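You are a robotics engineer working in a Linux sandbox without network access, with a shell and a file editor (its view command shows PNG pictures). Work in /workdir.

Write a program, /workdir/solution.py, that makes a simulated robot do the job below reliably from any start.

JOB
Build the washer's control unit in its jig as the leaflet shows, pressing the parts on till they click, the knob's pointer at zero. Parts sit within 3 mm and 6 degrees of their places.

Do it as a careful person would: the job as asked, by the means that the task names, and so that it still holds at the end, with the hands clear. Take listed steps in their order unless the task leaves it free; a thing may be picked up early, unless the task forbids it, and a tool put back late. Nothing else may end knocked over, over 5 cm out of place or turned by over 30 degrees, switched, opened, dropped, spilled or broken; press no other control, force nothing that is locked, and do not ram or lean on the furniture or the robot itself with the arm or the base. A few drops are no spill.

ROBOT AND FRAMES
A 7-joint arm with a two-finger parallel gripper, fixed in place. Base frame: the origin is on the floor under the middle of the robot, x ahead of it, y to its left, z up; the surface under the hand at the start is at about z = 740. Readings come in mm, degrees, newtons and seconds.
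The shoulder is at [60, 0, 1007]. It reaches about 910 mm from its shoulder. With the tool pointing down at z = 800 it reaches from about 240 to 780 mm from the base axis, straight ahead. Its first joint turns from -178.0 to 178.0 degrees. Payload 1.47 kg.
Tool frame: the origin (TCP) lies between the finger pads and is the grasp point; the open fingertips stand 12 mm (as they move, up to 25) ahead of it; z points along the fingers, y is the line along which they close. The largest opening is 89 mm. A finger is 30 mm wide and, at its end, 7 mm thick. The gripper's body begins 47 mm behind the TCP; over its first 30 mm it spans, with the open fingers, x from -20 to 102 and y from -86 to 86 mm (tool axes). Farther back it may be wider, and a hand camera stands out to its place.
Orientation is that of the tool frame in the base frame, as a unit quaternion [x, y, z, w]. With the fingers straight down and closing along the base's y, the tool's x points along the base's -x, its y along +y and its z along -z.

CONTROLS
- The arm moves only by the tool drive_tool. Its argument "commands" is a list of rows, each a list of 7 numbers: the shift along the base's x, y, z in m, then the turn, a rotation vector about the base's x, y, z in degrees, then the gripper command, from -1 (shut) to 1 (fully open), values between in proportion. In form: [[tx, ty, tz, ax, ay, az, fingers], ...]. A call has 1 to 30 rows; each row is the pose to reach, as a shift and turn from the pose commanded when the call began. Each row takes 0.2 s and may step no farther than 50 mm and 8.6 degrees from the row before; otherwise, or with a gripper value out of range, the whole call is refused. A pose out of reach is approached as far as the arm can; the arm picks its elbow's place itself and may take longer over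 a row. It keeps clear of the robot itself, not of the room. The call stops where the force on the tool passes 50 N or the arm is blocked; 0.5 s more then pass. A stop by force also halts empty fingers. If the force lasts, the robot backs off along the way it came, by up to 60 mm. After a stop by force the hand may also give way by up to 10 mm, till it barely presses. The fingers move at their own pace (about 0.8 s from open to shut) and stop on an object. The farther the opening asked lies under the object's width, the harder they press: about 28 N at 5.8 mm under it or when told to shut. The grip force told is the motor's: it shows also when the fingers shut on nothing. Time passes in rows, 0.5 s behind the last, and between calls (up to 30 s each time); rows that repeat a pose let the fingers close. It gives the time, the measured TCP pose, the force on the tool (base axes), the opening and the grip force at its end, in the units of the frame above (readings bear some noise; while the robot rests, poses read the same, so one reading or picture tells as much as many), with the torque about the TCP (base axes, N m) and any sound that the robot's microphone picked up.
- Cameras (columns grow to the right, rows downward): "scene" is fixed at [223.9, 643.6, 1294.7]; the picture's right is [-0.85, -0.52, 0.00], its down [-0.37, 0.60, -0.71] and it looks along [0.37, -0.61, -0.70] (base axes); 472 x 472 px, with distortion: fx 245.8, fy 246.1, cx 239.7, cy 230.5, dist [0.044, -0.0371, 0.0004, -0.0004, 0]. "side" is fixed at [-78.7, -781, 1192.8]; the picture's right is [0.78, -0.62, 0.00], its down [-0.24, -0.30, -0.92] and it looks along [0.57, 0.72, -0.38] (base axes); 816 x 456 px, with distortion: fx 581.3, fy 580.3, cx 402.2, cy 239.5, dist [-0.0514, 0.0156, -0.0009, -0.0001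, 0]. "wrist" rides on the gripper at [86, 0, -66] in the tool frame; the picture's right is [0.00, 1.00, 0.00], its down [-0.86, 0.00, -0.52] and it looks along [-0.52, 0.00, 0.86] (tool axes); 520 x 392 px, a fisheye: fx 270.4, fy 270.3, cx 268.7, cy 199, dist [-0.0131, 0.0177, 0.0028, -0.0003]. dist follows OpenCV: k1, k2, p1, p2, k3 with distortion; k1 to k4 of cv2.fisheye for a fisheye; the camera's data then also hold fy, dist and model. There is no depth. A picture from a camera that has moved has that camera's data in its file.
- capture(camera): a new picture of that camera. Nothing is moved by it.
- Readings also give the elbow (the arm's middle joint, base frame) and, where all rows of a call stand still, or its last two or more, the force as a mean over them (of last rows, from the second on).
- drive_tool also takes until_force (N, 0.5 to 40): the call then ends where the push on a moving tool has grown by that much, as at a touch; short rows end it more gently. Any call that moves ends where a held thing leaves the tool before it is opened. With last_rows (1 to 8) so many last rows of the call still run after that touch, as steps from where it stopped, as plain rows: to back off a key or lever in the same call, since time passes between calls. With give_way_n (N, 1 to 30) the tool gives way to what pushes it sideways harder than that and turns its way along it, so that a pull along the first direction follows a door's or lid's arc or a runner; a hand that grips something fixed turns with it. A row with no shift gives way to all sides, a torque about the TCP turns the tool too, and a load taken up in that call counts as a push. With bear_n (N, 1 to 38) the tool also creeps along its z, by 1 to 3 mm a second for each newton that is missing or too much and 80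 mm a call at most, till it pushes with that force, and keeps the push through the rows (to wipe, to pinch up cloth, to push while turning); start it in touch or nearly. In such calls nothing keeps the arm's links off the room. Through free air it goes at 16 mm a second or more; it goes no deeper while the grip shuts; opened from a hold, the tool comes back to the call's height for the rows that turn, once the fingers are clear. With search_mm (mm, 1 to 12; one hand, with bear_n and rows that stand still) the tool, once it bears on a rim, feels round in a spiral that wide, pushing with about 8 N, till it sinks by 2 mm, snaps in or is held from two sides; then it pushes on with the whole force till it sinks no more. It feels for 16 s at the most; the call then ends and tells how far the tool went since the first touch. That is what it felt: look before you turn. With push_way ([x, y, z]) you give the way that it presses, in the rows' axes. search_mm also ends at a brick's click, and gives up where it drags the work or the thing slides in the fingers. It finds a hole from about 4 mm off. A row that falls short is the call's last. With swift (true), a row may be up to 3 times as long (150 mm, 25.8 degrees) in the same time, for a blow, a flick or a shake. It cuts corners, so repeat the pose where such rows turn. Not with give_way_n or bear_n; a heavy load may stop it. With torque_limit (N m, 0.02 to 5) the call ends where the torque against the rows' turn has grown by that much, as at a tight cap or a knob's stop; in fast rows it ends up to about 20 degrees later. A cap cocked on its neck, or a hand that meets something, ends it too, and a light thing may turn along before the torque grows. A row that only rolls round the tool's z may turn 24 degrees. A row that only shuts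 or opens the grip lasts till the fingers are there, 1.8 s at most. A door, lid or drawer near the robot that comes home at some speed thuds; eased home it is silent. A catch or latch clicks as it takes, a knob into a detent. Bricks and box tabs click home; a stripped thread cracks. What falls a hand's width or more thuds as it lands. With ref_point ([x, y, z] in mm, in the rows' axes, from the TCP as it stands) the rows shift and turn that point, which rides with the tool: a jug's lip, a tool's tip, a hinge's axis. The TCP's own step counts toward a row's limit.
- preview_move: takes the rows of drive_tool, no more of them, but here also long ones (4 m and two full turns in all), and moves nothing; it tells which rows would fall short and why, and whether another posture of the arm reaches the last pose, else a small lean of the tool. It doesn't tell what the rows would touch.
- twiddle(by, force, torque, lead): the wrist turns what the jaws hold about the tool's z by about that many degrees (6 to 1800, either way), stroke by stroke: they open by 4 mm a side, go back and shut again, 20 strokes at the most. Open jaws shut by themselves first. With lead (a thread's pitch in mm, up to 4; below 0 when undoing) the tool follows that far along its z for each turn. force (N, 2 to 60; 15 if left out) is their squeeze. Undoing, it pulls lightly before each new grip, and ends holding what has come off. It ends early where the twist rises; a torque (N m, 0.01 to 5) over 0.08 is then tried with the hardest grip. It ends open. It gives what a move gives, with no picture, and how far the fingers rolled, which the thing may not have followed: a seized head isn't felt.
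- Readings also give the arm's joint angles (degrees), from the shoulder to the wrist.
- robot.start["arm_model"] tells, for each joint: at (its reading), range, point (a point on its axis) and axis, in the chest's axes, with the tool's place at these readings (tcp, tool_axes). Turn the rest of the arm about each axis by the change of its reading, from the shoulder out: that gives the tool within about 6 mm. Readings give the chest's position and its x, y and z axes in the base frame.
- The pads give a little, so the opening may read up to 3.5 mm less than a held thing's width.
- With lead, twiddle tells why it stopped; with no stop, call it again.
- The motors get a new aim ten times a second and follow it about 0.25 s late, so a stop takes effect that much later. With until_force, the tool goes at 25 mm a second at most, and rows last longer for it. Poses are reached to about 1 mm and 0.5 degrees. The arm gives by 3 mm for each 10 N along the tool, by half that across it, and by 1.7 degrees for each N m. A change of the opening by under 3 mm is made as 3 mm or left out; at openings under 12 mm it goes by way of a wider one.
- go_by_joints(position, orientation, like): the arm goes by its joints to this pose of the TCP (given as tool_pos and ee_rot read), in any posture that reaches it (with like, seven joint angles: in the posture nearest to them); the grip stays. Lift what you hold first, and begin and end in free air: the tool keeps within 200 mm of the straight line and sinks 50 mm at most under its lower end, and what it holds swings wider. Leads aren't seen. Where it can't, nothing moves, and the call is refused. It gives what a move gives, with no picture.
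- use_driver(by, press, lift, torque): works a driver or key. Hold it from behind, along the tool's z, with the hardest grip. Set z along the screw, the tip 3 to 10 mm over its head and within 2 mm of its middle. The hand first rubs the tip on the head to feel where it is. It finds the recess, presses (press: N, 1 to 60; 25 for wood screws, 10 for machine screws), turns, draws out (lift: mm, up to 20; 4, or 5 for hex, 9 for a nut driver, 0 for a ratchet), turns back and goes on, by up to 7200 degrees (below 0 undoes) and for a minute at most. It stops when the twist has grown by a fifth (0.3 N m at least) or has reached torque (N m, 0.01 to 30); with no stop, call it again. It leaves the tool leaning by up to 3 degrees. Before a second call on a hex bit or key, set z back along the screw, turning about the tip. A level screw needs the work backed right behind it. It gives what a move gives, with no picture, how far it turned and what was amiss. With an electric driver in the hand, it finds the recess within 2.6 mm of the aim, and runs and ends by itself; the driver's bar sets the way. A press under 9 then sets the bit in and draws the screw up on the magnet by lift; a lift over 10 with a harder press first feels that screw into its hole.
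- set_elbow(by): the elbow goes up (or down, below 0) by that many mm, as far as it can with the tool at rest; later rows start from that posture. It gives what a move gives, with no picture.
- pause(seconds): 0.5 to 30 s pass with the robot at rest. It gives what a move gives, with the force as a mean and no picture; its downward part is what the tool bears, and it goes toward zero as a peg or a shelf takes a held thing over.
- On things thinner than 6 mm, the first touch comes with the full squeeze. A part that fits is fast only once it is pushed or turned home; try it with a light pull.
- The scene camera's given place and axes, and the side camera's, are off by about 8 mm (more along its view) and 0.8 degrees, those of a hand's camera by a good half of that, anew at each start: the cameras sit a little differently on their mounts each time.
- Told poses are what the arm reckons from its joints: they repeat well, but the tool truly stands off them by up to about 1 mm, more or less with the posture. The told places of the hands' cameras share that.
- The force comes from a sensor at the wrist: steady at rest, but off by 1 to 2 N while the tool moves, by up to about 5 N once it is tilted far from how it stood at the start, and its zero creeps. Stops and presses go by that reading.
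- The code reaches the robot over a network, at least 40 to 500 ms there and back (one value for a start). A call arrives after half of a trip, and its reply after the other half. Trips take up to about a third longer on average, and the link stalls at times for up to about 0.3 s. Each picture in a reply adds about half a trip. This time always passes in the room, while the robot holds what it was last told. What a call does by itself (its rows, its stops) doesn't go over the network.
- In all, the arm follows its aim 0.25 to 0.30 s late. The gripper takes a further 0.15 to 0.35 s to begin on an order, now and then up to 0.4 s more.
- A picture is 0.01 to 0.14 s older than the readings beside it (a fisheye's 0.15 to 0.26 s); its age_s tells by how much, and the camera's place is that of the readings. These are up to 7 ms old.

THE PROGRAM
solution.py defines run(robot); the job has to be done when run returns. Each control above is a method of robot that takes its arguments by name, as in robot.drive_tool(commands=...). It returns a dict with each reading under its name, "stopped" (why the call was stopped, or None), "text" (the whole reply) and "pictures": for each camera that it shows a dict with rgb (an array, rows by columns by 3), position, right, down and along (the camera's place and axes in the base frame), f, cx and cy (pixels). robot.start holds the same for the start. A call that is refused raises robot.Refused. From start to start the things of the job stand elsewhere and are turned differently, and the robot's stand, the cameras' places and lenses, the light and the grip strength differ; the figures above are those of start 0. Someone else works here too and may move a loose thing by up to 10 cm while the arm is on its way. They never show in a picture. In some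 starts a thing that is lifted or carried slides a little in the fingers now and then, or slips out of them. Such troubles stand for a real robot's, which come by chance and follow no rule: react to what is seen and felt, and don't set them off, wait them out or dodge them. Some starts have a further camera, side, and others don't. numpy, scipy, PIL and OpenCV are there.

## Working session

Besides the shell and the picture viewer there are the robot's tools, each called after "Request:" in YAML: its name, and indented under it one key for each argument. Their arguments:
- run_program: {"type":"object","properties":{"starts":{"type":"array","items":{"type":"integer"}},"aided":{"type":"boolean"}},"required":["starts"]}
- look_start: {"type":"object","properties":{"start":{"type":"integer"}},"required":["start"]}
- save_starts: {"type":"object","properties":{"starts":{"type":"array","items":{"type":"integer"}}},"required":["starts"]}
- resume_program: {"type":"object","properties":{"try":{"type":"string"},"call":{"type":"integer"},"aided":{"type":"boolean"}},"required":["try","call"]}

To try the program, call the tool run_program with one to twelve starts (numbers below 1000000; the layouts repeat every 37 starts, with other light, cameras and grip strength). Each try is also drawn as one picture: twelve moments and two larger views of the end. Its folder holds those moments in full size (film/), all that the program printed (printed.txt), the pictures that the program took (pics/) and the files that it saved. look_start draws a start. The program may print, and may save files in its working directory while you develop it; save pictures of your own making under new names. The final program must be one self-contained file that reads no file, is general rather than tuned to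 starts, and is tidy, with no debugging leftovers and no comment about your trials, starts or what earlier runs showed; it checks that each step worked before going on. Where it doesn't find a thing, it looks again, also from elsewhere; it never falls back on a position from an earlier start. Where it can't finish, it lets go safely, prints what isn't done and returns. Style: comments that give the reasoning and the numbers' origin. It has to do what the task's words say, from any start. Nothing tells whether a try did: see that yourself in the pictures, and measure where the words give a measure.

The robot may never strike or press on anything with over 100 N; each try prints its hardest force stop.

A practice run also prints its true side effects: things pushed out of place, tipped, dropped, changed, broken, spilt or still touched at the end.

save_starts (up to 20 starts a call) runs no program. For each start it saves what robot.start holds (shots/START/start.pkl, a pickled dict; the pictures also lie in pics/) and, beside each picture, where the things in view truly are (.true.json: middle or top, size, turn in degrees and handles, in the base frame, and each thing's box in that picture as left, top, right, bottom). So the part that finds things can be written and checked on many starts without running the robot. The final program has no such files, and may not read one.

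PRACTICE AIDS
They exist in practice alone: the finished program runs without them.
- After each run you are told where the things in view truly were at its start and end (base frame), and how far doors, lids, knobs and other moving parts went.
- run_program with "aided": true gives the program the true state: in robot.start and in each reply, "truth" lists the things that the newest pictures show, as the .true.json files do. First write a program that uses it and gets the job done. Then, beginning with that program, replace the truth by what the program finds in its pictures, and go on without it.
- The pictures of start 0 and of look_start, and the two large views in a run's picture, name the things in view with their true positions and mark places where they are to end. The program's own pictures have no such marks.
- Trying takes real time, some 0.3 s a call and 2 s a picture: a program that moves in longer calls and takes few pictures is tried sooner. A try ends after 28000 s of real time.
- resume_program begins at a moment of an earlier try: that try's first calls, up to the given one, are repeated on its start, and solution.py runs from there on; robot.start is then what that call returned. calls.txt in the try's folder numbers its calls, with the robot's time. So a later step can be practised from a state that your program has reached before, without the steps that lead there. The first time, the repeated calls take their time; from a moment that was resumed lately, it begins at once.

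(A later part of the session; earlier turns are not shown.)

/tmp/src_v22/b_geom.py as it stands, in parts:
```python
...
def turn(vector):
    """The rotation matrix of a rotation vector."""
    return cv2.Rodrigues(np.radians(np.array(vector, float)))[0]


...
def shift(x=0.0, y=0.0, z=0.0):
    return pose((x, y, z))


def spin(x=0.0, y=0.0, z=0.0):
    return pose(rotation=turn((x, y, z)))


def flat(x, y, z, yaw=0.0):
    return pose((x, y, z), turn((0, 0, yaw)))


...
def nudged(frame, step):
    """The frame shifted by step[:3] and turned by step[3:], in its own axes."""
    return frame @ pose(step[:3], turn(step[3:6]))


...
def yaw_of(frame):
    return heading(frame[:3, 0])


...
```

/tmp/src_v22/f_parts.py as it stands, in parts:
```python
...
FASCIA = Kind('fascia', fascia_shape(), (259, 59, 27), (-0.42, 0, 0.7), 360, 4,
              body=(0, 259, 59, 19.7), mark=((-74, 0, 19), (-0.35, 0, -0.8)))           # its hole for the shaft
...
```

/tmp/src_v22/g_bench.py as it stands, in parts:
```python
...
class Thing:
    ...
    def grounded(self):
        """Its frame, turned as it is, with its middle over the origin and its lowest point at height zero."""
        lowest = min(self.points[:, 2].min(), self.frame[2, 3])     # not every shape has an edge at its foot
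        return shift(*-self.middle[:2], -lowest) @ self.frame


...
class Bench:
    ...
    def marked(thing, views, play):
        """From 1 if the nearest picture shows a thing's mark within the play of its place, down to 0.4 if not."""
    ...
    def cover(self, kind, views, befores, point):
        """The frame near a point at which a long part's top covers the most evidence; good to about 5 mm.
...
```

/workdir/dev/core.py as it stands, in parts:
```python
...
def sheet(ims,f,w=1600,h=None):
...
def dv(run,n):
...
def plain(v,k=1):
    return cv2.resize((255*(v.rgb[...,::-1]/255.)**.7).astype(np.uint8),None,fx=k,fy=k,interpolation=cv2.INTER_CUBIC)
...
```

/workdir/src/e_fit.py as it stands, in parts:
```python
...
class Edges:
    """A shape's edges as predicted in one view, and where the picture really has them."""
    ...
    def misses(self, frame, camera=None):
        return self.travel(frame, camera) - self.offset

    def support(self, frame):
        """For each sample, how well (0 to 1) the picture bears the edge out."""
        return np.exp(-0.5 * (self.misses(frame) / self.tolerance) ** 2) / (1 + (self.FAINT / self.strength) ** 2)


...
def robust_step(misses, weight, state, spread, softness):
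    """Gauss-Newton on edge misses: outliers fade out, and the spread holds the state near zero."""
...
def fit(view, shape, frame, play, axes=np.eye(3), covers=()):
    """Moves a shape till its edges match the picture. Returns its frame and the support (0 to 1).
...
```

```bash
cd /workdir && sed -n 300,580p src/j_build.py
```

```text
        place = self.planner.resting_place(level, grasp) or (self.origin, self.origin)
        return self.lay_down(*place)

    def let_go(self, opening):
        arm = self.arm
        self.held = arm.load = None
        arm.open_to(opening)
        arm.stay(1)
        arm.line(arm.aim @ shift(z=-self.planner.APPROACH), 16)

    # ------------------------------------------------------------ fitting

    def carried(self):
        return self.held and Thing(self.held.kind, self.arm.tool @ self.held.frame)

    def refit_base(self, views, base):
        """Measures a long part in the unit anew: it has a millimetre of play. Tells whether it was seen."""
        things = (*self.unit.values(), self.carried())
        covers = [(thing.shape, thing.frame) for thing in things if thing and thing is not base]
        play = (2.5, 2.5, 0, 0, 0, 0.8)
        fits = [fit(view, base.shape, base.frame, play, base.frame[:3, :3], covers) for view in views]
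        self.say('base', base.kind.name, *[((inverse(self.bench.jig) @ frame)[:2, 3], yaw_of(inverse(self.bench.jig) @ frame), support) for frame, support in fits])
        frames = [frame for frame, support in fits if support > self.SURE]
        if frames:
            mean = np.mean(frames, 0)
            base.frame = flat(*mean[:3, 3], yaw_of(mean))
        return bool(frames)

    def fit_held(self, view):
        """The held part's frame in the tool's as the picture shows it, and the support."""
        kind, frame = self.held.kind, view.tool @ self.held.frame
        if kind.long:       # shift, tilt and skew are too many for one search, so they take turns
            plays = (4, 1.5, 6, 0, 0, 0), (6, 0, 10, 0, 7, 0), (2, 1.5, 0, 0, 0, 1), (2, 0, 2, 0, 1.5, 0)
        else:               # on a small part, a slide down the fingers looks like one along them
            plays = [(5, 1, 0, 0, 0, 10 if kind is KNOB else 3 if kind.period else 0)]
        for play in plays:
            frame, support = fit(view, kind.shape, frame, play, view.tool[:3, :3])
        self.say('held', (inverse(view.tool) @ frame - self.held.frame)[:3, 3], turn_of(inverse(view.tool) @ frame @ inverse(self.held.frame)), support)
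        return inverse(view.tool) @ frame, support

    def measure_held(self, view):
        """Takes note of how the part sits in the fingers now. Tells whether it sits well enough to be fitted."""
        held = self.held
        frame, support = self.fit_held(view)
        change, middle = frame @ inverse(held.frame), apply(held.frame, (held.kind.body[0], 0, 0))
        # Between the pads it can only slide in their plane, and tilt about the line of the fingers.
        slide, tilt = (apply(change, middle) - middle) * (1, 0, 1), turn_of(change)[1]
        slid = np.linalg.norm(slide)
        if support < self.SURE or slid > 2.5 and not held.kind.long:
            self.say('SLID?', slide, support)
            return False
        if held.kind.long and max(slid, abs(tilt)) > 1.5:
            self.say('SLID', slide, tilt)
            held.frame = pose(middle + slide) @ spin(y=tilt) @ pose(-middle) @ held.frame
            return slid < 7 and abs(tilt) < 5
        # Nothing has slid. The picture before the grasp and this one are equally good, to 0.5 mm; so they are averaged.
        rotation = (frame if held.kind is KNOB else held.frame)[:3, :3]     # the pads don't square the knob's pointer
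        held.frame = pose(held.frame[:3, 3] + (slide[0] / 2, 0, 0), rotation)
        return True

    def seated(self, seat):
        """The tool's pose with the held part on the seat: fingers across the unit, the camera over its middle."""
        held, kind = self.held.frame, self.held.kind
        turns = np.arange(0, 360, kind.period) if kind.period else [half - yaw_of(inverse(held)) for half in (0, 180)]
        inward = -np.sign(apply(inverse(self.bench.jig), seat[:3, 3])[0] + 5) * seat[:3, 0]
        return max((seat @ spin(z=turned) @ inverse(held) for turned in turns), key=lambda tool: tool[:3, 0] @ inward)

    def press(self, target):
        """Lowers the held part onto its seat and presses it home. Tells whether it is home."""
        arm, catches = self.arm, self.held.kind not in (HOUSING, BOARD)

        def height():
            return arm.tool[2, 3] - target[2, 3]

        state = lambda name: self.say(name, (inverse(target) @ arm.tool)[:3, 3] * (1, 1, -1), turn_of(inverse(target) @ arm.tool), arm.reply['force'], arm.snapped, arm.opening)
        arm.snapped = False
        arm.sink(target, 18, 4)
        state('touch')
        # Giving way sideways, the part follows its chamfers. It then rests on its catch,
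        # 1.3 mm up, or on the rim of its peg or socket, 5 mm up.
        arm.stay(5, bear_n=14, give_way_n=1)
        state('light')
        if height() > 2.8 and not arm.snapped:
            arm.stay(3, bear_n=14, search_mm=4)
            state('search')
        for force, highest in ((28, 6), (37, 2.8), (37, 2.8)):
            # Over 5 mm aside, it has slid off its peg rather than onto it.
            if catches and not arm.snapped and height() < highest and gap(arm.tool, target) < 5:
                arm.stay(5, bear_n=force, give_way_n=1)
                state('press')
        arm.relax()
        state('unloaded')
        self.sank = height() < 0 and gap(arm.tool, target) < 3
        return arm.snapped if catches else height() < 2.2

    def insert(self, base, x, z, fussy):
        """Sets the held part on its seat and presses it home. Tells whether that worked; if not, it is still held."""
        arm, kind = self.arm, self.held.kind
        self.sank = False
        for _ in range(2):
            if not self.travel(shift(z=26) @ self.seated(base.frame @ shift(x, 0, z))):
                return False
            view = self.look()
            if not kind.long:
                self.refit_base([view], base)
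            if not self.measure_held(view) and fussy:
                return False
            target = self.seated(base.frame @ shift(x, 0, z))
            if self.press(target):
                self.let_go(arm.opening + 8)
                return True
            arm.line(shift(z=26) @ target, 8)
        return False

    def inspect(self, kind, base, x, z):
        """Tells whether a part has stayed home since the fingers left it; if so, it counts as part of the unit."""
        views, seat = self.view_along(self.bench.jig), base.frame @ shift(x, 0, z)
        if kind.long:
            self.unit[kind] = Thing(kind, seat)
        seen = {each: self.refit_base(views, self.unit[each])
                for each in ((FASCIA,) if FASCIA in self.unit else (HOUSING, BOARD)) if each in self.unit}
        if not kind.long:
            self.say('inspected', *[((inverse(base.frame @ shift(x, 0, z)) @ frame)[:2, 3], yaw_of(inverse(base.frame) @ frame), support) for frame, support in (fit(view, kind.shape, base.frame @ shift(x, 0, z), (3, 3, 0, 0, 0, 10 if kind.period else 0), seat[:3, :3]) for view in views)])
        # Housing and board only lie in their places; the others' catches are heard to snap in, or to pop out again.
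        if not (seen[kind] if kind in (HOUSING, BOARD) else self.arm.snapped):
            self.say('NOTE not home')
            self.unit.pop(kind, None)
            return False
        if not kind.long:
            base.shape = base.shape.joined(kind.shape, x, z)
        self.last_views = views
        return True

    def zero_knob(self, seat):
        """Checks the knob's pointer, and turns it to zero if it is off by over twice the fit's error of 1.7 degrees."""
        for _ in range(4):
            view = min(self.last_views, key=lambda view: gap(view.camera, seat))
            frame, support = max((fit(view, KNOB.shape, seat @ spin(z=turned), (2, 2, 0, 0, 0, 12), seat[:3, :3])
                                  for turned in range(0, 360, 20)), key=itemgetter(1))
            off = yaw_of(inverse(seat) @ frame)
            self.say('pointer', off, support)
            if abs(off) < 3.5 or support < self.SURE:
                return
            height = seat[2, 3] - self.bench.level + KNOB.tips
            tool = self.planner.set_down(hand(seat[:3, 3], yaw_of(seat) + off / 2), KNOB.size[0], height)
            grasp = Grasp(tool, KNOB.size[0], 'seat')
            self.arm.open_to(grasp.opening)
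            if self.travel(self.planner.raised(tool)) and self.grip(Thing(KNOB, seat), grasp):
                self.arm.line(tool @ spin(z=off), torque_limit=0.4)     # the tool's z points down
                self.say('NOTE turned', turn_of(inverse(tool) @ self.arm.tool), self.arm.reply['torque'], self.arm.reply['stopped'])
                self.let_go(grasp.opening)
            self.last_views = self.view_along(self.bench.jig)
        print("The knob's pointer is not at zero.")

    # ------------------------------------------------------------ after a slip

    def recover(self, kind, point):
        """Finds a part that left the fingers over the point, and lays it on the mat if it lies on anything else."""
        self.held = self.arm.load = None
        self.tumbled.add(kind)
        self.rise()
        self.arm.stay(3)
        tried = []
        for _ in range(6):
            thing, grasps = self.stray_long(kind, point) if kind.long else self.stray_small(kind, point)
            self.say('stray', thing, grasps[:1], thing and thing.frame[2])
            if not grasps:
                return
            # After a failure, the fingers rather close along another line, or take hold elsewhere.
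            grasp = min(grasps, key=lambda grasp: grasp.cost + 4 * sum(map(grasp.likeness, tried)))
            point = thing.middle
            tried.append(grasp)
            self.arm.open_to(grasp.opening)
            if self.travel(self.planner.raised(grasp.tool)) and self.grip(thing, grasp):
                # Giving way, the hand centres on the part; pushed sideways, that would lift what it sits on.
                self.arm.stay(4, give_way_n=1)
                self.say('centred', (inverse(grasp.tool) @ self.arm.tool)[:3, 3], turn_of(inverse(grasp.tool) @ self.arm.tool), self.arm.reply['force'], self.arm.opening)
                self.arm.aim = self.arm.tool
                self.arm.line(shift(z=30) @ self.arm.aim, 5, until_force=8)
                self.put_back()
                return

    def solids(self):
        return [solid for thing in (*self.unit.values(), *self.bench.things) for solid in thing.solids]

    def stray_small(self, kind, point):
        """A stand-in for a small part on the jig, whose pose is unknown, and grasps of it; none if it is not there."""
        self.look_round(kind, point)
        footprint = self.bench.footprint(self.view_along(self.bench.jig), self.last_views, self.solids())
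        self.say('footprint', None if footprint is None else (apply(inverse(self.bench.jig), footprint.mean(0)), len(footprint)))
        if footprint is None:
            return None, []
        middle = footprint.mean(0)
        # A part on the mat right beside the jig casts its shadow on it.
        if any(thing.bulk.distances(middle[None])[0] < 15 for thing in self.known(kind)):
            return None, []
        grasps = self.planner.fishing(footprint, yaw_of(self.bench.jig) + np.arange(0, 360, 15),
                                      max(self.bench.level + 2, middle[2] - 12), self.solids())
        return Thing(kind, pose(middle - 12 * UP)), grasps

    def stray_long(self, kind, point):
        """A long part and grasps of it; none if it lies flat on the mat."""
        bench = self.bench
        views = self.view_along(bench.jig)
        befores = self.last_views if len(views) == len(self.last_views) else []
        views += self.view_round(point)
        frame = bench.cover(kind, views, befores, point)
        thing = bench.find_askew(kind, frame, self.view_along(frame) + views)
        if thing is None:
            return None, []
        if thing.points[:, 2].max() < bench.level + kind.points[:, 2].max() + 4:
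            thing.frame = flat(*thing.frame[:2, 3], bench.level, yaw_of(thing.frame))
            bench.things.append(thing)
            return thing, []
        x, _, width, height = kind.body
        foot = apply(thing.frame, lattice((x - 15, x + 15), (-width / 2, width / 2), (0,)))
        yaw = yaw_of(thing.frame)
        grasps = self.planner.fishing(foot + height / 2 * thing.frame[:3, 2], (yaw, yaw + 180),
                                      foot[:, 2].mean() + kind.tips, self.solids())
        # The pads will take out its roll, but not its pitch.
        thing.frame = flat(*thing.frame[:3, 3], yaw) @ spin(y=-np.degrees(np.arcsin(thing.frame[2, 0])))
        return thing, grasps

    # ------------------------------------------------------------ the steps

    def build(self, step):
        kind, onto, x, z = step
        base, lost_at = self.unit[onto], None
        for attempt in range(10):
            try:
                if lost_at is not None:
                    self.recover(kind, lost_at)
                self.fetch(kind)
                self.origin, lost_at = self.carried().frame, None
                # A part that looks out of place is taken anew; if it keeps looking so, it is tried all the same.
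                if not self.insert(base, x, z, fussy=attempt % 3 < 2):
                    thing = self.put_back()
                    # Upside down, the ring slips right over its rim and meets no catch.
                    if kind is RING and kind in self.tumbled and self.sank:
                        thing.frame = thing.overturned()
                    self.tumbled.add(kind)
                    if not self.refit_base(self.view_along(self.bench.jig), base):
                        raise Stuck(f'the {onto.name} has left its place')
                elif self.inspect(kind, base, x, z):
                    if kind is KNOB:
                        self.zero_knob(base.frame @ shift(x, 0, z))
                    return
                else:
                    lost_at = apply(base.frame, (x, 0, z))
            except Dropped:
                lost_at, self.held = self.carried().middle, None
                self.say('DROPPED', lost_at, apply(inverse(self.bench.jig), lost_at))
        raise Stuck(f'the {kind.name} did not go home')

    def withdraw(self):
        """Leaves nothing in the hand, and the hand clear of everything."""
        if self.held:
            with suppress(Dropped):
                self.put_back()
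        self.rise()


def run(robot):
    builder, done = Builder(robot), 0
    try:
        builder.survey()
        for step in STEPS:
            builder.build(step)
            done += 1
    except Exception as trouble:        # whatever it was, the hand still has to be cleared
        builder.say('NOTE', __import__('traceback').format_exc())
        print(f'Stopped: {trouble}. Not fitted:', ', '.join(step[0].name for step in STEPS[done:]))
    with suppress(robot.Refused):
        builder.withdraw()
```

```bash
cd /workdir && cat dev/t_drops.py && timeout 100 python3 dev/t_drops.py 2>&1 | tail -50; ls runs | tail -30; cat dev/debug.py; cat dev/mk.sh
```

```text
import re,glob,numpy as np,pickle
vec=lambda s:np.array(s.replace('[',' ').split(),float)
n=0;rows=[]
for run in sorted(glob.glob('/workdir/runs/0[12]*')):
    if run.split('/')[-1][:3] not in ('018','022','024','025','026'): continue
    L=open(run+'/log.txt').read().splitlines(); n+=1; part=''; calls=open(run+'/calls.txt').read().splitlines()
    for i,l in enumerate(L):
        if '=====' in l: part=l.split('===== ')[1]
        if 'DROPPED' in l:
            m=re.findall(r'\[(.*?)\]',l)
            if len(m)<2: continue
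            p,j=vec(m[0]),vec(m[1]); g=[x for x in L[:i] if 'gripped' in x][-1]; c=int(re.search(r' c(\d+)',l).group(1))
            nxt=[x for x in L[i:] if (' seen ' in x or 'examined' in x) and '<' in x][:1]
            d=np.linalg.norm(vec(re.search(r'\[(.*?)\]',nxt[0]).group(1))-p[:2]) if nxt else -1
            kind=[x.split()[-1][:5] for x in calls if x.startswith(f'{c}:')]
            rows.append((part[:6],int(abs(j[0])<150 and abs(j[1])<57),kind[0] if kind else '?',round(float(l.split()[0])-float(g.split()[0])),round(d),'LYING' in nxt[0] if nxt else None,'!!' in L[i-1]))
print(n,'runs',len(rows),'drops')
for k in sorted({r[0] for r in rows}): print(k,' '.join(f"[{'JIG ' if r[1] else ''}{r[2]} {r[3]}s {r[4]}mm{' L' if r[5] else ''}]" for r in rows if r[0]==k))
52 runs 37 drops
buzzer [? 3s 20mm L] [? 4s 27mm L]
capaci [? 3s 45mm]
circui [? 2s 7mm] [? 2s 40mm] [? 4s 42mm] [? 2s 39mm] [? 4s 2mm]
dial r [? 3s 12mm]
displa [? 3s 9mm] [? 3s 20mm]
fascia [? 2s 3mm] [? 4s 22mm] [? 3s 27mm] [? 6s -1mm]
green  [? 4s 210mm] [? 2s 58mm L] [? 5s 22mm] [? 4s 72mm L]
grey c [? 4s 83mm] [? 5s 31mm L] [JIG ? 4s 266mm] [? 4s 140mm L] [? 5s 77mm L] [JIG ? 5s 406mm]
housin [? 6s -1mm] [? 2s 5mm] [? 2s 3mm] [JIG ? 6s 247mm]
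progra [? 3s 54mm]
red ca [? 4s 110mm L]
relay  [? 3s 35mm] [? 3s 9mm] [JIG ? 4s 279mm L] [? 4s 11mm] [? 3s 70mm L]
select [? 2s 3mm]
024_start76
024_start77
024_start78
024_start79
024_start80
024_start81
024_start82
024_start83
024_start84
024_start85
025_start86
025_start87
025_start88
025_start89
025_start90
025_start91
025_start92
025_start93
025_start94
025_start95
025_start96
025_start97
026_start100
026_start111
026_start112
026_start82
026_start87
026_start88
026_start98
026_start99


# ---- development only
import pickle as _pk, time as _time
np.set_printoptions(precision=2, suppress=True, linewidth=200)
_LOG = open('log.txt', 'w'); _VIEWS = []
def _fmt(w):
    if isinstance(w, (float, np.floating)): return f'{w:.2f}'
    if isinstance(w, Thing): return f'<{w.kind.name} {w.frame[:2,3].round(1)} {yaw_of(w.frame @ spin(y=0 if w.upright else -90)):.0f} {"" if w.upright else "LYING "}b={w.belief:.2f}>'
    if isinstance(w, Grasp): return f'<{w.use} yaw {heading(w.tool[:3,1])-90:.0f} lean {np.degrees(np.arcsin(w.tool[2,0])):.0f}/{np.degrees(np.arcsin(w.tool[2,1])):.0f}>'
    if isinstance(w, np.ndarray) and w.shape == (4, 4): return f'[{w[:3,3].round(1)}]'
    if isinstance(w, (tuple, list)): return '(' + ' '.join(_fmt(x) for x in w) + ')'
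    return str(w)
def _say(self, *words):
    print(f'{self.arm.reply["clock"]:6.1f} c{self.arm.calls} v{len(_VIEWS)-1}', *map(_fmt, words), file=_LOG, flush=True)
Builder.say = _say
Arm.calls = 0
_note, _look, _build, _run = Arm.note, Arm.look, Builder.build, run
_T0 = _time.time()
def _n(self, reply):
    self.calls += 1
    if _time.process_time() > 400 or _time.time() - _T0 > 2400:
        print('WATCHDOG', _time.process_time(), _time.time() - _T0, file=_LOG, flush=True); raise SystemExit('watchdog')
    heard = [l for l in reply['text'].splitlines() if l.startswith('heard') and 'snap' not in l]
    if heard or reply['stopped'] and 'changed by as much' not in reply['stopped']:
        print(f'{reply["clock"]:6.1f} c{self.calls} !!', reply['stopped'], heard, reply['grip_width'], file=_LOG, flush=True)
    return _note(self, reply)
def _l(self):
    self.calls += 1
    reply = self.robot.capture(camera='wrist'); picture = reply['pictures']['wrist']
    b = _B[0]
    if b.held and reply.get('truth'):
        c = b.carried(); mid = apply(c.frame, (-9.5 if c.kind is HOUSING else 0, 0, c.kind.size[2] / 2))
        T = reply['truth']; T = T['things'] if isinstance(T, dict) else T
        t = min(T, key=lambda t: np.linalg.norm(np.array(t['centre']) - mid)) if T else None
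        if t and np.linalg.norm(np.array(t['centre']) - mid) < 30:
            b.say('   truth in tool', t['name'], (np.array(t['centre']) - mid) @ self.tool[:3, :3], wrap(t.get('yaw', 0) - yaw_of(c.frame), c.kind.period or 1), t.get('tilt'))
    _VIEWS.append(dict(pic=picture, tool=self.tool, w=self.opening, mount=self.mount, level=b.bench.level, mat=b.bench.mat, truth=reply.get('truth'), leaflet=b.bench.leaflet, edge=b.bench.edge, done=list(_DONE),
                       held=b.held and (b.held.kind.name, b.held.frame.copy()), unit=[(t.kind.name, t.frame.copy()) for t in b.unit.values()],
                       things=[(t.kind.name, t.frame.copy()) for t in b.bench.things]))
    _pk.dump(_VIEWS[-1], open(f'v{len(_VIEWS)-1:03d}.pkl', 'wb'))
    return View(picture, self.tool, self.opening, self.mount)
def _b(self, step):
    self.say('=====', step[0].name, step[2])
    _build(self, step); _DONE.append(STEPS.index(step))
_DONE = []
_B = []
_init = Builder.__init__
def _i(self, robot):
    _init(self, robot); _B.append(self)
Arm.note, Arm.look, Builder.build, Builder.__init__ = _n, _l, _b, _i
def run(robot):
    _go = robot.go_by_joints
    def go(**k):
        try: return _go(**k)
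        except robot.Refused as e:
            _B[0].say('!! REFUSED', e, np.array(k['position']), np.array(k['like']), _B[0].arm.joints); raise
    robot.go_by_joints = go
    t = _time.time()
    _run(robot)
    _B[0].say('END', _time.time() - t, _time.process_time())
try:
    import resource as _res
    _res.setrlimit(_res.RLIMIT_CPU, (520, 530))
except Exception as _e:
    print('no rlimit', _e, file=_LOG)
#!/bin/bash
# usage: mk.sh extra.py ... : builds solution.py from src plus the extra files
cd /workdir; cat src/[a-y]_*.py "$@" > solution.py; python3 -m py_compile solution.py
```

```bash
cd /workdir && cat dev/core.py; cat dev/ends.py; cat dev/exp2.py; cat dev/story.sh; cat dev/tidy.py
```

```text
import glob,pickle,sys,os,json,time
for _f in sorted(glob.glob('/workdir/src/[a-y]_*.py')): exec(compile(open(_f).read(),_f,'exec'))
np.set_printoptions(precision=2,suppress=True,linewidth=170)
_View=View
class View(_View):
    """Also takes the old logs' mounts, which were errors on the told pose."""
    def __init__(s,pic,tool,w,mount):
        s.told=pose(pic['position'],Rotation.from_matrix(np.stack([pic[n] for n in ('right','down','along')],1)).as_matrix()); s.tool=tool
        _View.__init__(s,pic,tool,w,mount)
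    def remount(s,m): _View.remount(s,m if np.linalg.norm(m[:3,3])>60 else inverse(s.tool)@s.told@m)
def loadview(f,mount=np.eye(4)):
    d=pickle.load(open(f,'rb'))
    return View(d['pic'],pose(d['tool_pos'],Rotation.from_quat(d['ee_rot']).as_matrix()),d['w'],mount)
def draw(v,es,frames,k=4,pad=15,full=False):
    px=np.vstack([e.pixels for e in es if len(e.pixels)])
    lo=np.maximum(px.min(0).astype(int)-pad,0); hi=np.minimum(px.max(0).astype(int)+pad,v.rgb.shape[1::-1])
    if full: lo=np.zeros(2,int); hi=np.array(v.rgb.shape[1::-1])
    im=(255*(v.rgb[lo[1]:hi[1],lo[0]:hi[0],::-1]/255.)**.65).astype(np.uint8)
    im=cv2.resize(im,None,fx=k,fy=k,interpolation=cv2.INTER_CUBIC)
    for e,f in zip(es,frames):
        if not len(e.points): continue
        for p,s in zip(v.project(apply(f,e.points)),e.support(f)):
            q=((p-lo+.5)*k-.5).round().astype(int); cv2.circle(im,tuple(q.tolist()),1,(0,int(255*s),int(255*(1-s))),-1)
    return im
def sheet(ims,f,w=1600,h=None):
    if h: ims=[cv2.resize(i,(max(1,int(i.shape[1]*h/i.shape[0])),h),interpolation=cv2.INTER_AREA) for i in ims]
    rows=[[]]
    for i in ims:
        if rows[-1] and sum(j.shape[1] for j in rows[-1])+i.shape[1]>w: rows.append([])
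        rows[-1].append(i)
    W=max(sum(j.shape[1] for j in r) for r in rows); out=[]
    for r in rows:
        H=max(j.shape[0] for j in r); a=np.zeros((H,W,3),np.uint8); x=0
        for j in r: a[:j.shape[0],x:x+j.shape[1]]=j; x+=j.shape[1]
        out.append(a)
    cv2.imwrite(f,np.vstack(out))
def survey(s,mount=np.eye(4)):
    f=sorted(glob.glob(f'/workdir/runs/*_start{s}/survey.pkl'))[0]
    return [View(d['pic'],pose(d['tool_pos'],Rotation.from_quat(d['ee_rot']).as_matrix()),d['w'],mount) for d in pickle.load(open(f,'rb'))]
def truth(s):
    T=[]
    for f in sorted(glob.glob(f'/workdir/shots/{s}/pics/*.true.json')):
        for t in json.load(open(f))['things']:
            if not any(u['name']==t['name'] and u['centre']==t['centre'] for u in T): T.append(t)
    return T
KINDS={k.name:k for k in SMALL_KINDS+(HOUSING,BOARD,FASCIA,JIG)}
def dv(run,n):
    d=pickle.load(open(f'/workdir/runs/{run}/v{n:03d}.pkl','rb')); v=View(d['pic'],d['tool'],d['w'],d['mount']); v.d=d
    v.unit=[Thing(KINDS[a],b) for a,b in d['unit']]; v.things=[Thing(KINDS[a],b) for a,b in d['things']]
    v.held=d['held'] and Thing(KINDS[d['held'][0]],d['tool']@d['held'][1])
    v.bench=Bench(d['level']); v.bench.mat=d['mat']; v.bench.edge=np.array([[1,0,-3e3]])
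    if d['mat'] is not None: v.bench.balance(v)
    for i in d.get('done',[]):
        k,o,x,z=STEPS[i]
        if not k.long:
            t=[t for t in v.unit if t.kind is o][0]; t.shape=t.shape.joined(k.shape,x,z)
    v.bench.jig=v.unit[0].frame if v.unit else None; v.bench.leaflet=d.get('leaflet'); v.bench.things=v.things
    if d.get('edge') is not None: v.bench.edge=d['edge'] if d['edge'].ndim==2 else ConvexHull(d['edge'][:,0]).equations
    v.covers=lambda but:[(t.shape,t.frame) for t in v.unit+[v.held] if t and t is not but]
    return v
def plain(v,k=1):
    return cv2.resize((255*(v.rgb[...,::-1]/255.)**.7).astype(np.uint8),None,fx=k,fy=k,interpolation=cv2.INTER_CUBIC)
def crop(v,p,r=35,k=6):
    c=v.project(np.array(p,float)).round().astype(int); im=cv2.copyMakeBorder(plain(v),r,r,r,r,0)
    return cv2.resize(im[c[1]:c[1]+2*r,c[0]:c[0]+2*r],None,fx=k,fy=k,interpolation=cv2.INTER_CUBIC)
def angle_between(a, b): return float(np.degrees(np.arccos(np.clip(np.dot(a, b), -1, 1))))
"""The last wrist picture of each run, cropped round the unit: ends.py PATTERN"""
import sys,glob,cv2,numpy as np
ims=[]
for run in sorted(glob.glob('/workdir/runs/'+sys.argv[1]),key=lambda r:int(r.split('start')[-1])):
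    f=sorted(glob.glob(run+'/pics/*_wrist.png'),key=lambda f:int(f.split('/')[-1].split('_')[0]))[-1]
    im=cv2.imread(f)[5:290,205:335]
    im=cv2.resize((255*(im/255.)**.8).astype(np.uint8),None,fx=2.2,fy=2.2,interpolation=cv2.INTER_CUBIC)
    cv2.putText(im,run.split('start')[-1],(3,22),0,.8,(0,255,255),2); ims.append(im)
while len(ims)%6 and len(ims)>6: ims.append(0*ims[0])
cv2.imwrite('/workdir/tmp/ends.png',np.vstack([np.hstack(ims[k:k+6]) for k in range(0,len(ims),6)]))


# ---- experiment: let parts fall over the jig
_insert = Builder.insert
_RNG = []
def _tr(b, kind, tag):
    r = b.arm.robot.capture(camera='scene'); b.arm.calls += 1; T = r.get('truth') or []; T = T['things'] if isinstance(T, dict) else T
    for t in T:
        if kind.name.split()[-1] in t['name'] and ('cap' not in kind.name.split() or kind.name.split()[0] in t['name']):
            p = apply(inverse(b.bench.jig), t['centre'])
            b.say(tag, t['name'], p, 'yaw', wrap(t.get('yaw', 0) - yaw_of(b.bench.jig)), 'tilt', t['tilt'])
def _ins(self, base, x, z, fussy):
    if not _RNG:
        seed = int(abs(self.bench.jig[0, 3] * 1000)) + 1; _RNG.extend([np.random.default_rng(seed), set()])
    rng, seen = _RNG; kind, arm = self.held.kind, self.arm
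    forced = (kind, x) in ((RELAY, 110), (GREY_CAP, 68))
    if (kind, x) not in seen and (forced or rng.random() < (P_LONG if kind.long else P_SMALL)):
        seen.add((kind, x))
        target = self.seated(base.frame @ shift(x, 0, z)); mode = 0 if forced else rng.choice(3, p=(.2, .45, .35))
        if mode == 0:
            self.travel(shift(z=26) @ target); v = np.zeros(3); w = 0
        elif mode == 1:
            self.travel(shift(*rng.uniform(-6, 6, 2), rng.uniform(40, 110)) @ target); v = np.zeros(3); w = 0
        else:
            away = (arm.tool[:3, 3] - target[:3, 3]) * (1, 1, 0); away /= np.linalg.norm(away)
            v = -away * rng.uniform(5, 25); w = rng.uniform(-3, 3) * kind.long
            self.travel(shift(*(away * rng.uniform(10, 150 if kind.long else 70) - 5 * v)) @ self.planner.raised(target) @ spin(z=rng.uniform(-25, 25)))
        rows = [[*(k * v / 1000), 0, 0, k * w, -1 if k < 2 else 1] for k in range(1, 8)]
        self.say('LET FALL', mode); arm.load = None
        arm.note(arm.robot.drive_tool(commands=[[float(x) for x in r] for r in rows])); arm.aim = arm.tool; arm.open_to(89)
        arm.line(arm.aim @ shift(z=-30)); arm.stay(5); _tr(self, kind, 'TRUTH')
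        raise Dropped
    seen.add((kind, x))
    return _insert(self, base, x, z, fussy)
Builder.insert = _ins
P_LONG, P_SMALL = .1, .25


_fetch = Builder.fetch
def _fe(self, kind):
    if kind is RING and not getattr(self, 'ringed', 0) and int(self.bench.jig[1, 3]) % 2:
        self.ringed = 1; self.say('NOTE ring marked')
        for t in self.known(RING): t.frame = t.overturned()
    return _fetch(self, kind)
Builder.fetch = _fe
#!/bin/bash
# usage: story.sh RUN [from-pattern] : the drop story of a run
grep -E "=====|LET FALL|TRUTH|footprint|stray|NOTE|!!|descent|DROPPED|pointer|touched|search|SLID" /workdir/runs/$1/log.txt | awk '/=====/{h=$0; next} {if(h){print h; h=""} print}' | sed -E 's/ +/ /g; s/^ ?[0-9.]+ c[0-9]+ //' | cut -c1-${2:-130}
"""Builds the final solution.py: src without its logging."""
import glob,re,ast,builtins,symtable
text='\n\n\n'.join(open(f).read().strip('\n') for f in sorted(glob.glob('/workdir/src/[a-y]_*.py')))+'\n'
text=text.replace('''    def say(self, *words):
        pass

''','')
text=re.sub(r"        if not kind.long:\n            self.say\('inspected'.*\n",'',text)
text=''.join(l for l in text.splitlines(True) if not re.match(r"\s*(self\.say\(|builder\.say\(|state = lambda name|state\(')",l))
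assert 'say' not in re.findall(r'\w+',text)
tree=ast.parse(text)
open('/workdir/solution.py','w').write(text)
for i,l in enumerate(text.splitlines(),1):
    if len(l)>120 or l!=l.rstrip(): print('line',i,len(l),l[:70])
# unused names, attributes and locals
words=re.findall(r'\w+',text)
for node in ast.walk(tree):
    names=[node.name] if isinstance(node,(ast.FunctionDef,ast.ClassDef)) else [a.asname or a.name for a in node.names] if isinstance(node,(ast.Import,ast.ImportFrom)) else []
    for n in names:
        if words.count(n)<2 and not n.startswith('__'): print('unused',n)
    if isinstance(node,ast.FunctionDef):
        st={n.id for n in ast.walk(node) if isinstance(n,ast.Name) and isinstance(n.ctx,ast.Store)}|{a.arg for a in node.args.args}
        ld={n.id for n in ast.walk(node) if isinstance(n,ast.Name) and isinstance(n.ctx,ast.Load)}
        if st-ld-{'_','self'}: print('unused local',node.name,st-ld-{'_','self'})
st={n.attr for n in ast.walk(tree) if isinstance(n,ast.Attribute) and isinstance(n.ctx,ast.Store)}
ld={n.attr for n in ast.walk(tree) if isinstance(n,ast.Attribute) and isinstance(n.ctx,ast.Load)}
print('unused attributes',st-ld)
top=symtable.symtable(text,'s','exec'); known={s.get_name() for s in top.get_symbols() if s.is_assigned() or s.is_imported() or s.is_namespace()}|set(dir(builtins))
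def walk(t):
    for s in t.get_symbols():
        if s.is_global() and s.get_name() not in known: print('undefined',s.get_name())
    for c in t.get_children(): walk(c)
walk(top)
exec(compile(text,'solution.py','exec'),{'__name__':'x'}) if False else None
print(len(text.splitlines()),'lines')
```

```bash
cd /workdir && for r in runs/019* runs/020* runs/021* runs/023*; do [ -f $r/log.txt ] && grep -E "=====|LET FALL|TRUTH" $r/log.txt | awk -v r=$(basename $r) '/=====/{h=$5" "$6" "$7" "$8; next} /LET FALL/{m=$NF; next} {print r, h, "mode", m, $0}' ; done | sed -E 's/ +/ /g; s/ [0-9.]+ c[0-9]+ v[0-9]+ TRUTH//' | grep -E "cap|buzzer|knob" | cut -c1-150 | sort -k2,3 | head -90
```

```text
019_start21 buzzer 38 mode 2 buzzer [115.1 -17.69 24.8 ] yaw 95.13 tilt 90
020_start16 buzzer 38 mode 2 buzzer [132.75 -54.89 16.1 ] yaw -108.01 tilt 0
020_start23 buzzer 38 mode 2 buzzer [276.4 0.64 6.8 ] yaw -102.29 tilt 180
020_start25 buzzer 38 mode 2 buzzer [207.1 19.51 7.1 ] yaw -26.09 tilt 90
021_start22 buzzer 38 mode 1 buzzer [ 64.49 -10.1 27.8 ] yaw 160.05 tilt 117
021_start26 buzzer 38 mode 1 buzzer [53.94 9.7 25.99] yaw -26.85 tilt 90
019_start19 capacitor -109 mode 2 purple capacitor [-66.94 122.35 7.8 ] yaw 165.83 tilt 90
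020_start26 capacitor -109 mode 2 purple capacitor [ -27.44 -152.41 8.99] yaw 114.03 tilt 180
019_start15 grey cap 68 mode 2 grey button cap [321.13 24.47 5.59] yaw 159.96 tilt 0
019_start15 grey cap 68 mode 2 grey button cap [46.11 -0.35 47.59] yaw 149.96 tilt 0
019_start18 grey cap 46 mode 2 grey button cap [233.25 65.05 6.59] yaw 25.92 tilt 86
019_start18 grey cap 46 mode 2 grey button cap [410.19 21.81 5.59] yaw 66.92 tilt 0
020_start16 grey cap 90 mode 2 grey button cap [45.76 0.13 48.1 ] yaw -108.01 tilt 0
020_start16 grey cap 90 mode 2 grey button cap [67.76 0.12 48.1 ] yaw -122.01 tilt 0
020_start26 grey cap 46 mode 2 grey button cap [ 177.64 -193.3 5.99] yaw -21.97 tilt 0
020_start26 grey cap 46 mode 2 grey button cap [ 83.41 111.41 5.99] yaw 10.03 tilt 0
020_start26 grey cap 68 mode 2 grey button cap [ 177.64 -193.3 5.99] yaw -21.97 tilt 0
020_start26 grey cap 68 mode 2 grey button cap [38.88 80.97 5.99] yaw -34.97 tilt 0
021_start2 grey cap 46 mode 1 grey button cap [119.73 -84.81 6. ] yaw 118.86 tilt 0
021_start2 grey cap 46 mode 1 grey button cap [227.58 69.08 6. ] yaw -94.14 tilt 0
021_start2 grey cap 68 mode 0 grey button cap [227.58 69.08 6. ] yaw -94.14 tilt 0
021_start2 grey cap 68 mode 0 grey button cap [67.6 -1.24 50. ] yaw -170.14 tilt 0
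021_start22 grey cap 68 mode 0 grey button cap [ 75.31 206.91 5.8 ] yaw 91.05 tilt 0
021_start22 grey cap 68 mode 0 grey button cap [67.48 0.91 49.8 ] yaw 134.05 tilt 0
021_start23 grey cap 68 mode 0 grey button cap [46.37 -0.91 48. ] yaw 148.99 tilt 0
021_start23 grey cap 68 mode 0 grey button cap [68.37 0.08 50. ] yaw 56.99 tilt 0
021_start4 grey cap 68 mode 0 grey button cap [46.48 0.27 48.19] yaw -139.21 tilt 0
021_start4 grey cap 68 mode 0 grey button cap [68.4 0.9 50.19] yaw 75.79 tilt 0
019_start18 programme knob -74 mode 0 programme knob [-73.84 -0.54 55.59] yaw 0.92 tilt 0
020_start16 programme knob -74 mode 2 programme knob [-33.2 136.15 13.1 ] yaw -42.01 tilt 90
020_start20 programme knob -74 mode 2 programme knob [ -26.82 -65.07 -727. ] yaw 97.96 tilt 90
020_start26 programme knob -74 mode 1 programme knob [-63.7 163.64 12.99] yaw 31.03 tilt 90
021_start22 programme knob -74 mode 2 programme knob [-15.48 -46.16 19.8 ] yaw -8.95 tilt 0
019_start15 red cap -114 mode 1 red button cap [-159.89 -12.21 5.59] yaw -113.04 tilt 0
```

```bash
cd /workdir && grep -n -B12 -A12 DROPPED runs/026_start98/log.txt | tail -45 | cut -c1-220; ls runs/026_start98 | grep -v '^v' ; ls runs/026_start98/film
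```

```text
172- 644.9 c401 v76 seen programme knob <programme knob [827.1 133.3] -36 b=0.56> (<shift yaw -186 lean 20/0> ([[591.9  93.8 740.1]] [[591.9  93.8 740.1]]))
173- 651.5 c404 v76 gripped 26.40 27.20 27.60 [-0.14 -0.14  0.42]
174- 660.4 c408 v76 laid [ 0.6   0.16 -0.  ] (-0.80 -0.30 0.60) 26.40
175- 668.0 c414 v77 seen programme knob <programme knob [592.  94.] -167 b=0.70> (<seat yaw -257 lean 0/0> None)
176- 673.9 c417 v77 gripped 26.90 27.20 27.70 [ 0.34 -0.21 -0.38]
177- 676.9 c419 !! the held thing left the tool; the commanded pose is now the measured one ['heard: thud'] 0.0
178: 676.9 c419 v77 DROPPED [534.35 222.13 868.2 ] [210.87  30.15 128.1 ]
179- 685.2 c426 v79 looked round (<programme knob [558.7 173.5] -156 b=0.54>)
180- 695.1 c432 v81 footprint None
181- 695.1 c432 v81 stray None () None
182- 709.9 c442 v85 examined 3 <programme knob [559.  173.6] -153 b=0.64>
183- 717.4 c445 v86 seen programme knob <programme knob [558.6 174. ] -153 b=0.70> (<seat yaw -243 lean 0/0> None)
184- 723.4 c448 v86 gripped 26.90 27.20 27.60 [-0.32  0.06 -0.28]
185- 728.4 c452 v86    truth in tool programme knob [ 0.69  0.09 -0.3 ] -1.77 0
186- 728.4 c452 v87 base fascia ([0.57 0.64] -0.06 0.66)
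187- 728.4 c452 v87 held [ 0.06 -0.21  0.  ] [0.   0.   2.61] 0.65
188- 731.6 c454 v87 touch [ 0.07 -0.04 10.  ] [-0.1  -0.05  0.13] (-1.20 -0.50 0.60) False 26.90
189- 733.2 c455 v87 light [-3.    0.75  2.3 ] [ 0.24 -0.27 -0.38] (-0.50 0.60 0.40) False 26.90
190- 734.9 c456 v87 press [ 0.07  0.11 -0.5 ] [ 0.01  0.26 -0.27] (-1.90 -3.30 24.90) True 26.90
--
209- 807.9 c505 v98 gripped 13.60 14.10 28.10 [-0.06 -0.04 -0.12]
210- 812.7 c509 v98    truth in tool grey button cap [-0.71 -0.54  0.4 ] -0.23 0
211- 812.7 c509 v99 base fascia ([ 0.74 -0.47] 0.10 0.59)
212- 812.7 c509 v99 held [-0.1   0.11 -0.  ] [ 0.  0. -0.] 0.61
213- 816.5 c511 v99 touch [0.35 0.13 1.2 ] [ 0.    0.   -0.16] (-0.70 -0.40 0.70) False 13.60
214- 818.1 c512 v99 light [ 0.35  0.55 -0.1 ] [-0.55 -0.14 -0.16] (-0.30 -0.60 11.60) True 13.60
215- 819.3 c513 v99 unloaded [0.35 0.13 0.  ] [-0.55 -0.14 -0.16] (-1.40 -0.90 1.90) True 13.60
216- 831.5 c522 v101 base fascia ([ 0.68 -0.32] 0.08 0.66) ([ 0.76 -0.04] 0.02 0.60)
217- 831.5 c522 v101 inspected ([-0.61  0.01] -0.00 0.51) ([-0.1   0.16] -0.00 0.64)
218- 831.5 c522 v101 ===== grey cap 68
219- 836.5 c525 v102 seen grey cap <grey cap [638.4 156.6] 0 b=0.59> (<seat yaw -165 lean 0/0> None)
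220- 842.2 c528 v102 gripped 13.60 14.10 27.60 [ 0.31 -0.13  0.48]
221: 846.8 c530 v102 DROPPED [412.68 301.39 868.7 ] [ 68.81   0.08 128.6 ]
222- 852.6 c533 !! None ['heard: thud, thud, thud, thud'] 88.7
223- 855.3 c537 v104 looked round (<grey cap [635.2 -37.9] 0 b=0.52>)
224- 865.0 c543 v106 footprint None
225- 865.0 c543 v106 stray None () None
226- 879.9 c553 v110 examined 3 <grey cap [635.1 -38.2] 0 b=0.54>
227- 886.3 c556 v111 seen grey cap <grey cap [635.2 -38. ] 0 b=0.56> (<seat yaw -180 lean 0/0> None)
228- 892.7 c559 v111 gripped 13.90 14.10 28.30 [0.29 0.19 0.08]
229- 898.3 c563 v112 base fascia ([ 0.8  -0.63] 0.20 0.64)
230- 898.3 c563 v112 held [ 0.44  0.11 -0.  ] [ 0.  0. -0.] 0.62
231- 902.1 c565 v112 touch [-0.37  0.63  1.2 ] [-0.11  0.04 -0.06] (-0.90 -0.40 1.20) False 13.90
232- 903.8 c566 v112 light [-0.16  1.13 -0.3 ] [-0.21  0.09  0.09] (-0.20 0.00 10.50) True 13.90
233- 904.9 c567 v112 unloaded [-0.16  0.84 -0.2 ] [-0.06  0.15  0.09] (-1.40 -0.60 1.20) True 13.90
calls.txt
film
film.png
log.txt
pics
printed.txt
solution.py
00_0s.png
01_33s.png
02_70s.png
03_121s.png
04_173s.png
05_245s.png
06_339s.png
07_469s.png
08_648s.png
09_761s.png
10_893s.png
11_1031s.png
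```

```bash
cd /workdir && tail -32 runs/026_start100/log.txt | cut -c1-230
```

```text
 618.7 c378 v79 stray <fascia [314.9 708.8] -30 b=0.53> () [ -0.01   0.     1.   738.39]
 659.3 c412 v90 stock 9 (<fascia [312.4 704.2] -30 b=0.74> <display bezel [492.4 118.7] 92 b=0.65> <grey cap [318.  193.9] 0 b=0.60> <grey cap [301.8 323.7] 0 b=0.61> <dial ring [509.8 552.9] 0 b=0.75> <programme knob [563.7 476.7
 670.9 c416 v91 refitted <fascia [312.2 703.1] -30 b=0.56> 0.56
 670.9 c416 v91 seen fascia <fascia [312.2 703.1] -30 b=0.56> (<shift yaw -30 lean 0/8> ([[ 97.6 538.6 739.9]] [[ 97.6 538.6 739.9]]))
 677.5 c419 v91 gripped 60.10 59 27.80 [ 0.04  0.61 -0.3 ]
 677.5 c420 v91    truth in tool fascia [-0.74 -0.34  0.46] -0.14 0
 677.5 c420 v92 held [-0.28 -0.1  -0.55] [ 0.   -0.01  0.13] 0.86
 683.4 c422 !! the held thing left the tool; the commanded pose is now the measured one ['heard: thud'] 39.5
 683.4 c422 v92 DROPPED [165.65 619.12 877.44] [-230.53   -0.19  137.53]
 713.6 c441 v98 stray None () None
 754.1 c475 v109 stock 9 (<display bezel [492.6 119.1] 92 b=0.67> <grey cap [317.6 194.3] 0 b=0.56> <grey cap [301.7 323.1] 0 b=0.60> <dial ring [ 73.9 575.2] 0 b=0.28> <dial ring [509.6 552.6] 0 b=0.74> <programme knob [563.5 476
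 754.1 c475 v109 !! REFUSED it found no way there; nothing moved [ 195.27 -303.06  977.8 ] [-65.74 -39.58   0.   153.36  -0.39  52.23   1.46] [-36.2  -6.9  -2.9 148.2  -8.8  -4.4   7.8]
 804.0 c509 v120 stock 9 (<display bezel [492.6 119.1] 93 b=0.70> <grey cap [318. 194.] 0 b=0.62> <grey cap [301.9 323.7] 0 b=0.60> <dial ring [ 74.5 576. ] 0 b=0.30> <dial ring [509.4 552.3] 0 b=0.77> <programme knob [563.2 476.4
 846.2 c542 v131 stock 8 (<display bezel [492.8 119.3] 92 b=0.78> <grey cap [318.1 194.1] 0 b=0.56> <grey cap [301.3 323.7] 0 b=0.77> <dial ring [509.9 552.5] 0 b=0.72> <programme knob [564. 476.] 72 b=0.69> <grey cap [466.1 475.4
 846.2 c542 v131 NOTE Traceback (most recent call last):
  File "solution.py", line 2099, in run
    builder.build(step)
    ~~~~~~~~~~~~~^^^^^^
  File "solution.py", line 2150, in _b
    _build(self, step); _DONE.append(STEPS.index(step))
    ~~~~~~^^^^^^^^^^^^
  File "solution.py", line 2064, in build
    self.fetch(kind)
    ~~~~~~~~~~^^^^^^
  File "solution.py", line 1739, in fetch
    thing, others = self.find(kind), []
                    ~~~~~~~~~^^^^^^
  File "solution.py", line 1675, in find
    raise Stuck(f'no {kind.name} was found')
<run_path>.Stuck: no fascia was found

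 846.2 c542 v131 END 577.36 68.54
```

```bash
cd /workdir && cat > tmp/a.py <<'E'
exec(open('/workdir/dev/core.py').read())
vs=[dv('026_start100',n) for n in range(93,99)]
sheet([plain(v) for v in vs],'/workdir/tmp/a.png',w=1600)
for v in vs:
    T=v.d['truth']; T=T['things'] if isinstance(T,dict) else T
    print(v.eye,[t for t in T if 'fascia' in t['name']])
E
timeout 100 python3 tmp/a.py | cut -c1-400
```

```text
[410.94 363.99 978.01] [{'name': 'fascia', 'centre': [182.0, 604.0, 769.0], 'size': [259.0, 59.0, 27.0], 'yaw': -161.0, 'tilt': 90, 'foot_top_z': [740.0, 799.0]}]
[245.96 547.62 977.89] [{'name': 'fascia', 'centre': [182.0, 604.0, 769.0], 'size': [259.0, 59.0, 27.0], 'yaw': -161.0, 'tilt': 90, 'foot_top_z': [740.0, 799.0]}]
[ 143.63  490.76 1070.07] [{'name': 'fascia', 'centre': [182.0, 604.0, 769.0], 'size': [259.0, 59.0, 27.0], 'yaw': -161.0, 'tilt': 90, 'foot_top_z': [740.0, 799.0]}]
[ 149.24  521.43 1069.81] [{'name': 'fascia', 'centre': [182.0, 604.0, 769.0], 'size': [259.0, 59.0, 27.0], 'yaw': -161.0, 'tilt': 90, 'foot_top_z': [740.0, 799.0]}]
[313.5  635.78 978.01] [{'name': 'fascia', 'centre': [182.0, 604.0, 769.0], 'size': [259.0, 59.0, 27.0], 'yaw': -161.0, 'tilt': 90, 'foot_top_z': [740.0, 799.0]}]
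[ 76.95 563.72 977.95] [{'name': 'fascia', 'centre': [182.0, 604.0, 769.0], 'size': [259.0, 59.0, 27.0], 'yaw': -161.0, 'tilt': 90, 'foot_top_z': [740.0, 799.0]}]
```

View /workdir/tmp/a.png

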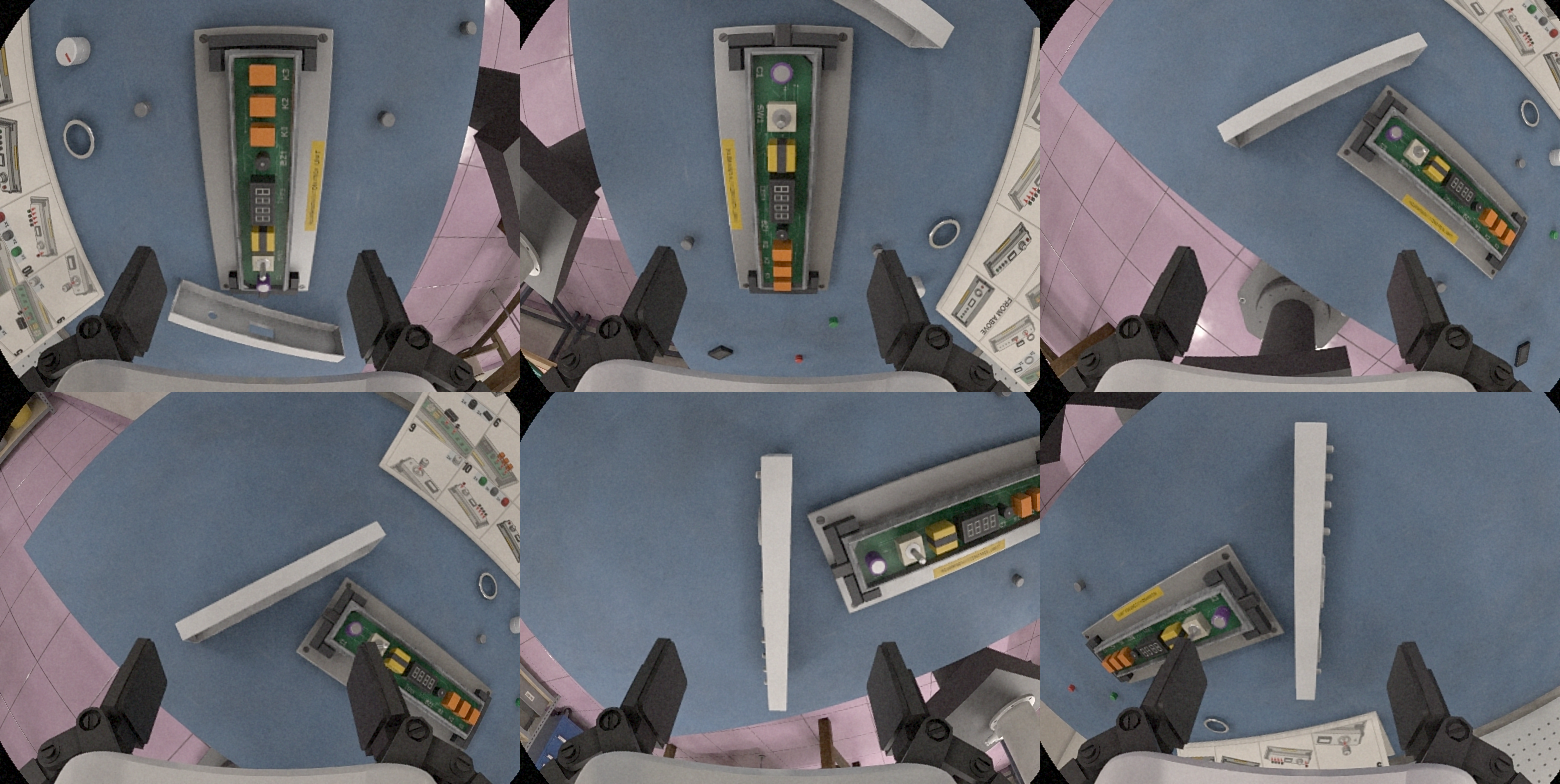

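```bash
cd /workdir && rm -rf /tmp/src_v23 && cp -r src /tmp/src_v23 && cat > tmp/a.py <<'E'
exec(open('/workdir/dev/core.py').read())
vs=[dv('026_start100',n) for n in range(93,99)]
b=vs[-1].bench
befores=[dv('026_start100',n) for n in ()]
t0=time.time()
frame=b.cover(FASCIA,vs[:4],[],np.array([165.65,619.12,877.44]))
print(frame[:3,3],yaw_of(frame),frame[2],time.time()-t0)
def fit_askew(views, shape, frame):
    frames = [fit(view, shape, frame, (10, 8, 0, 0, 0, 3), turn((0,0,yaw_of(frame))))[0] for view in views]
    state, spread = np.zeros(6), np.array([20, 20, 10, 8, 5, 6])
    for reach, softness in ((3, 30), (5, 3), (4, 2), (3, 1.2), (2, 0.8)):
        edges = [e for e in (Edges(view, shape, where, reach) for view, where in zip(views, frames)) if len(e.points)]
        if not edges:
            return frame, 0.0
        state = robust_step(lambda s: np.concatenate([e.misses(nudged(frame, s)) for e in edges]),
                            np.concatenate([e.weight for e in edges]), state, spread, softness)
        frames = [nudged(frame, state)] * len(views)
    return frames[0], float(np.concatenate([e.support(frames[0]) for e in edges]).mean())
for roll in (0,-90,90):
  g=frame if roll==0 else flat(*frame[:2,3],b.level,yaw_of(frame))@Thing(FASCIA,spin(x=roll)).grounded()
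  for turned in (0,180):
    thing=Thing(FASCIA,g@spin(z=turned),0); t0=time.time()
    for jolt in (shift(), shift(z=8), spin(x=12), spin(x=-12), shift(z=-8)):
        j=Thing(FASCIA,*fit_askew(vs,FASCIA.shape,thing.frame@jolt)); thing=max(thing,j,key=lambda e:e.belief)
    print(roll,turned,round(thing.belief,2),thing.middle,round(yaw_of(thing.frame)),thing.frame[:3,2],round(b.marked(thing,vs,3),2),round(time.time()-t0,1))
E
timeout 200 python3 tmp/a.py
```

```text
[182.81 592.17 748.53] 13.648085511868349 [  0.31  -0.55   0.78 748.53] 3.565255880355835
0 0 0.21 [180.52 596.12 754.99] 14 [-0.39  0.54  0.75] 0.44 2.3
0 180 0.21 [182.05 597.84 772.64] -166 [-0.37  0.73  0.57] 0.44 1.9
-90 0 0.82 [182.92 600.54 769.67] 19 [-0.33  0.95  0.01] 0.44 1.1
-90 180 0.83 [182.93 600.55 769.67] -161 [-0.33  0.95  0.01] 0.44 1.2
90 0 0.56 [182.91 600.52 769.66] 19 [ 0.33 -0.95 -0.01] 0.44 1.5
90 180 0.56 [182.91 600.53 769.63] -161 [ 0.33 -0.95 -0.01] 0.45 1.4
```

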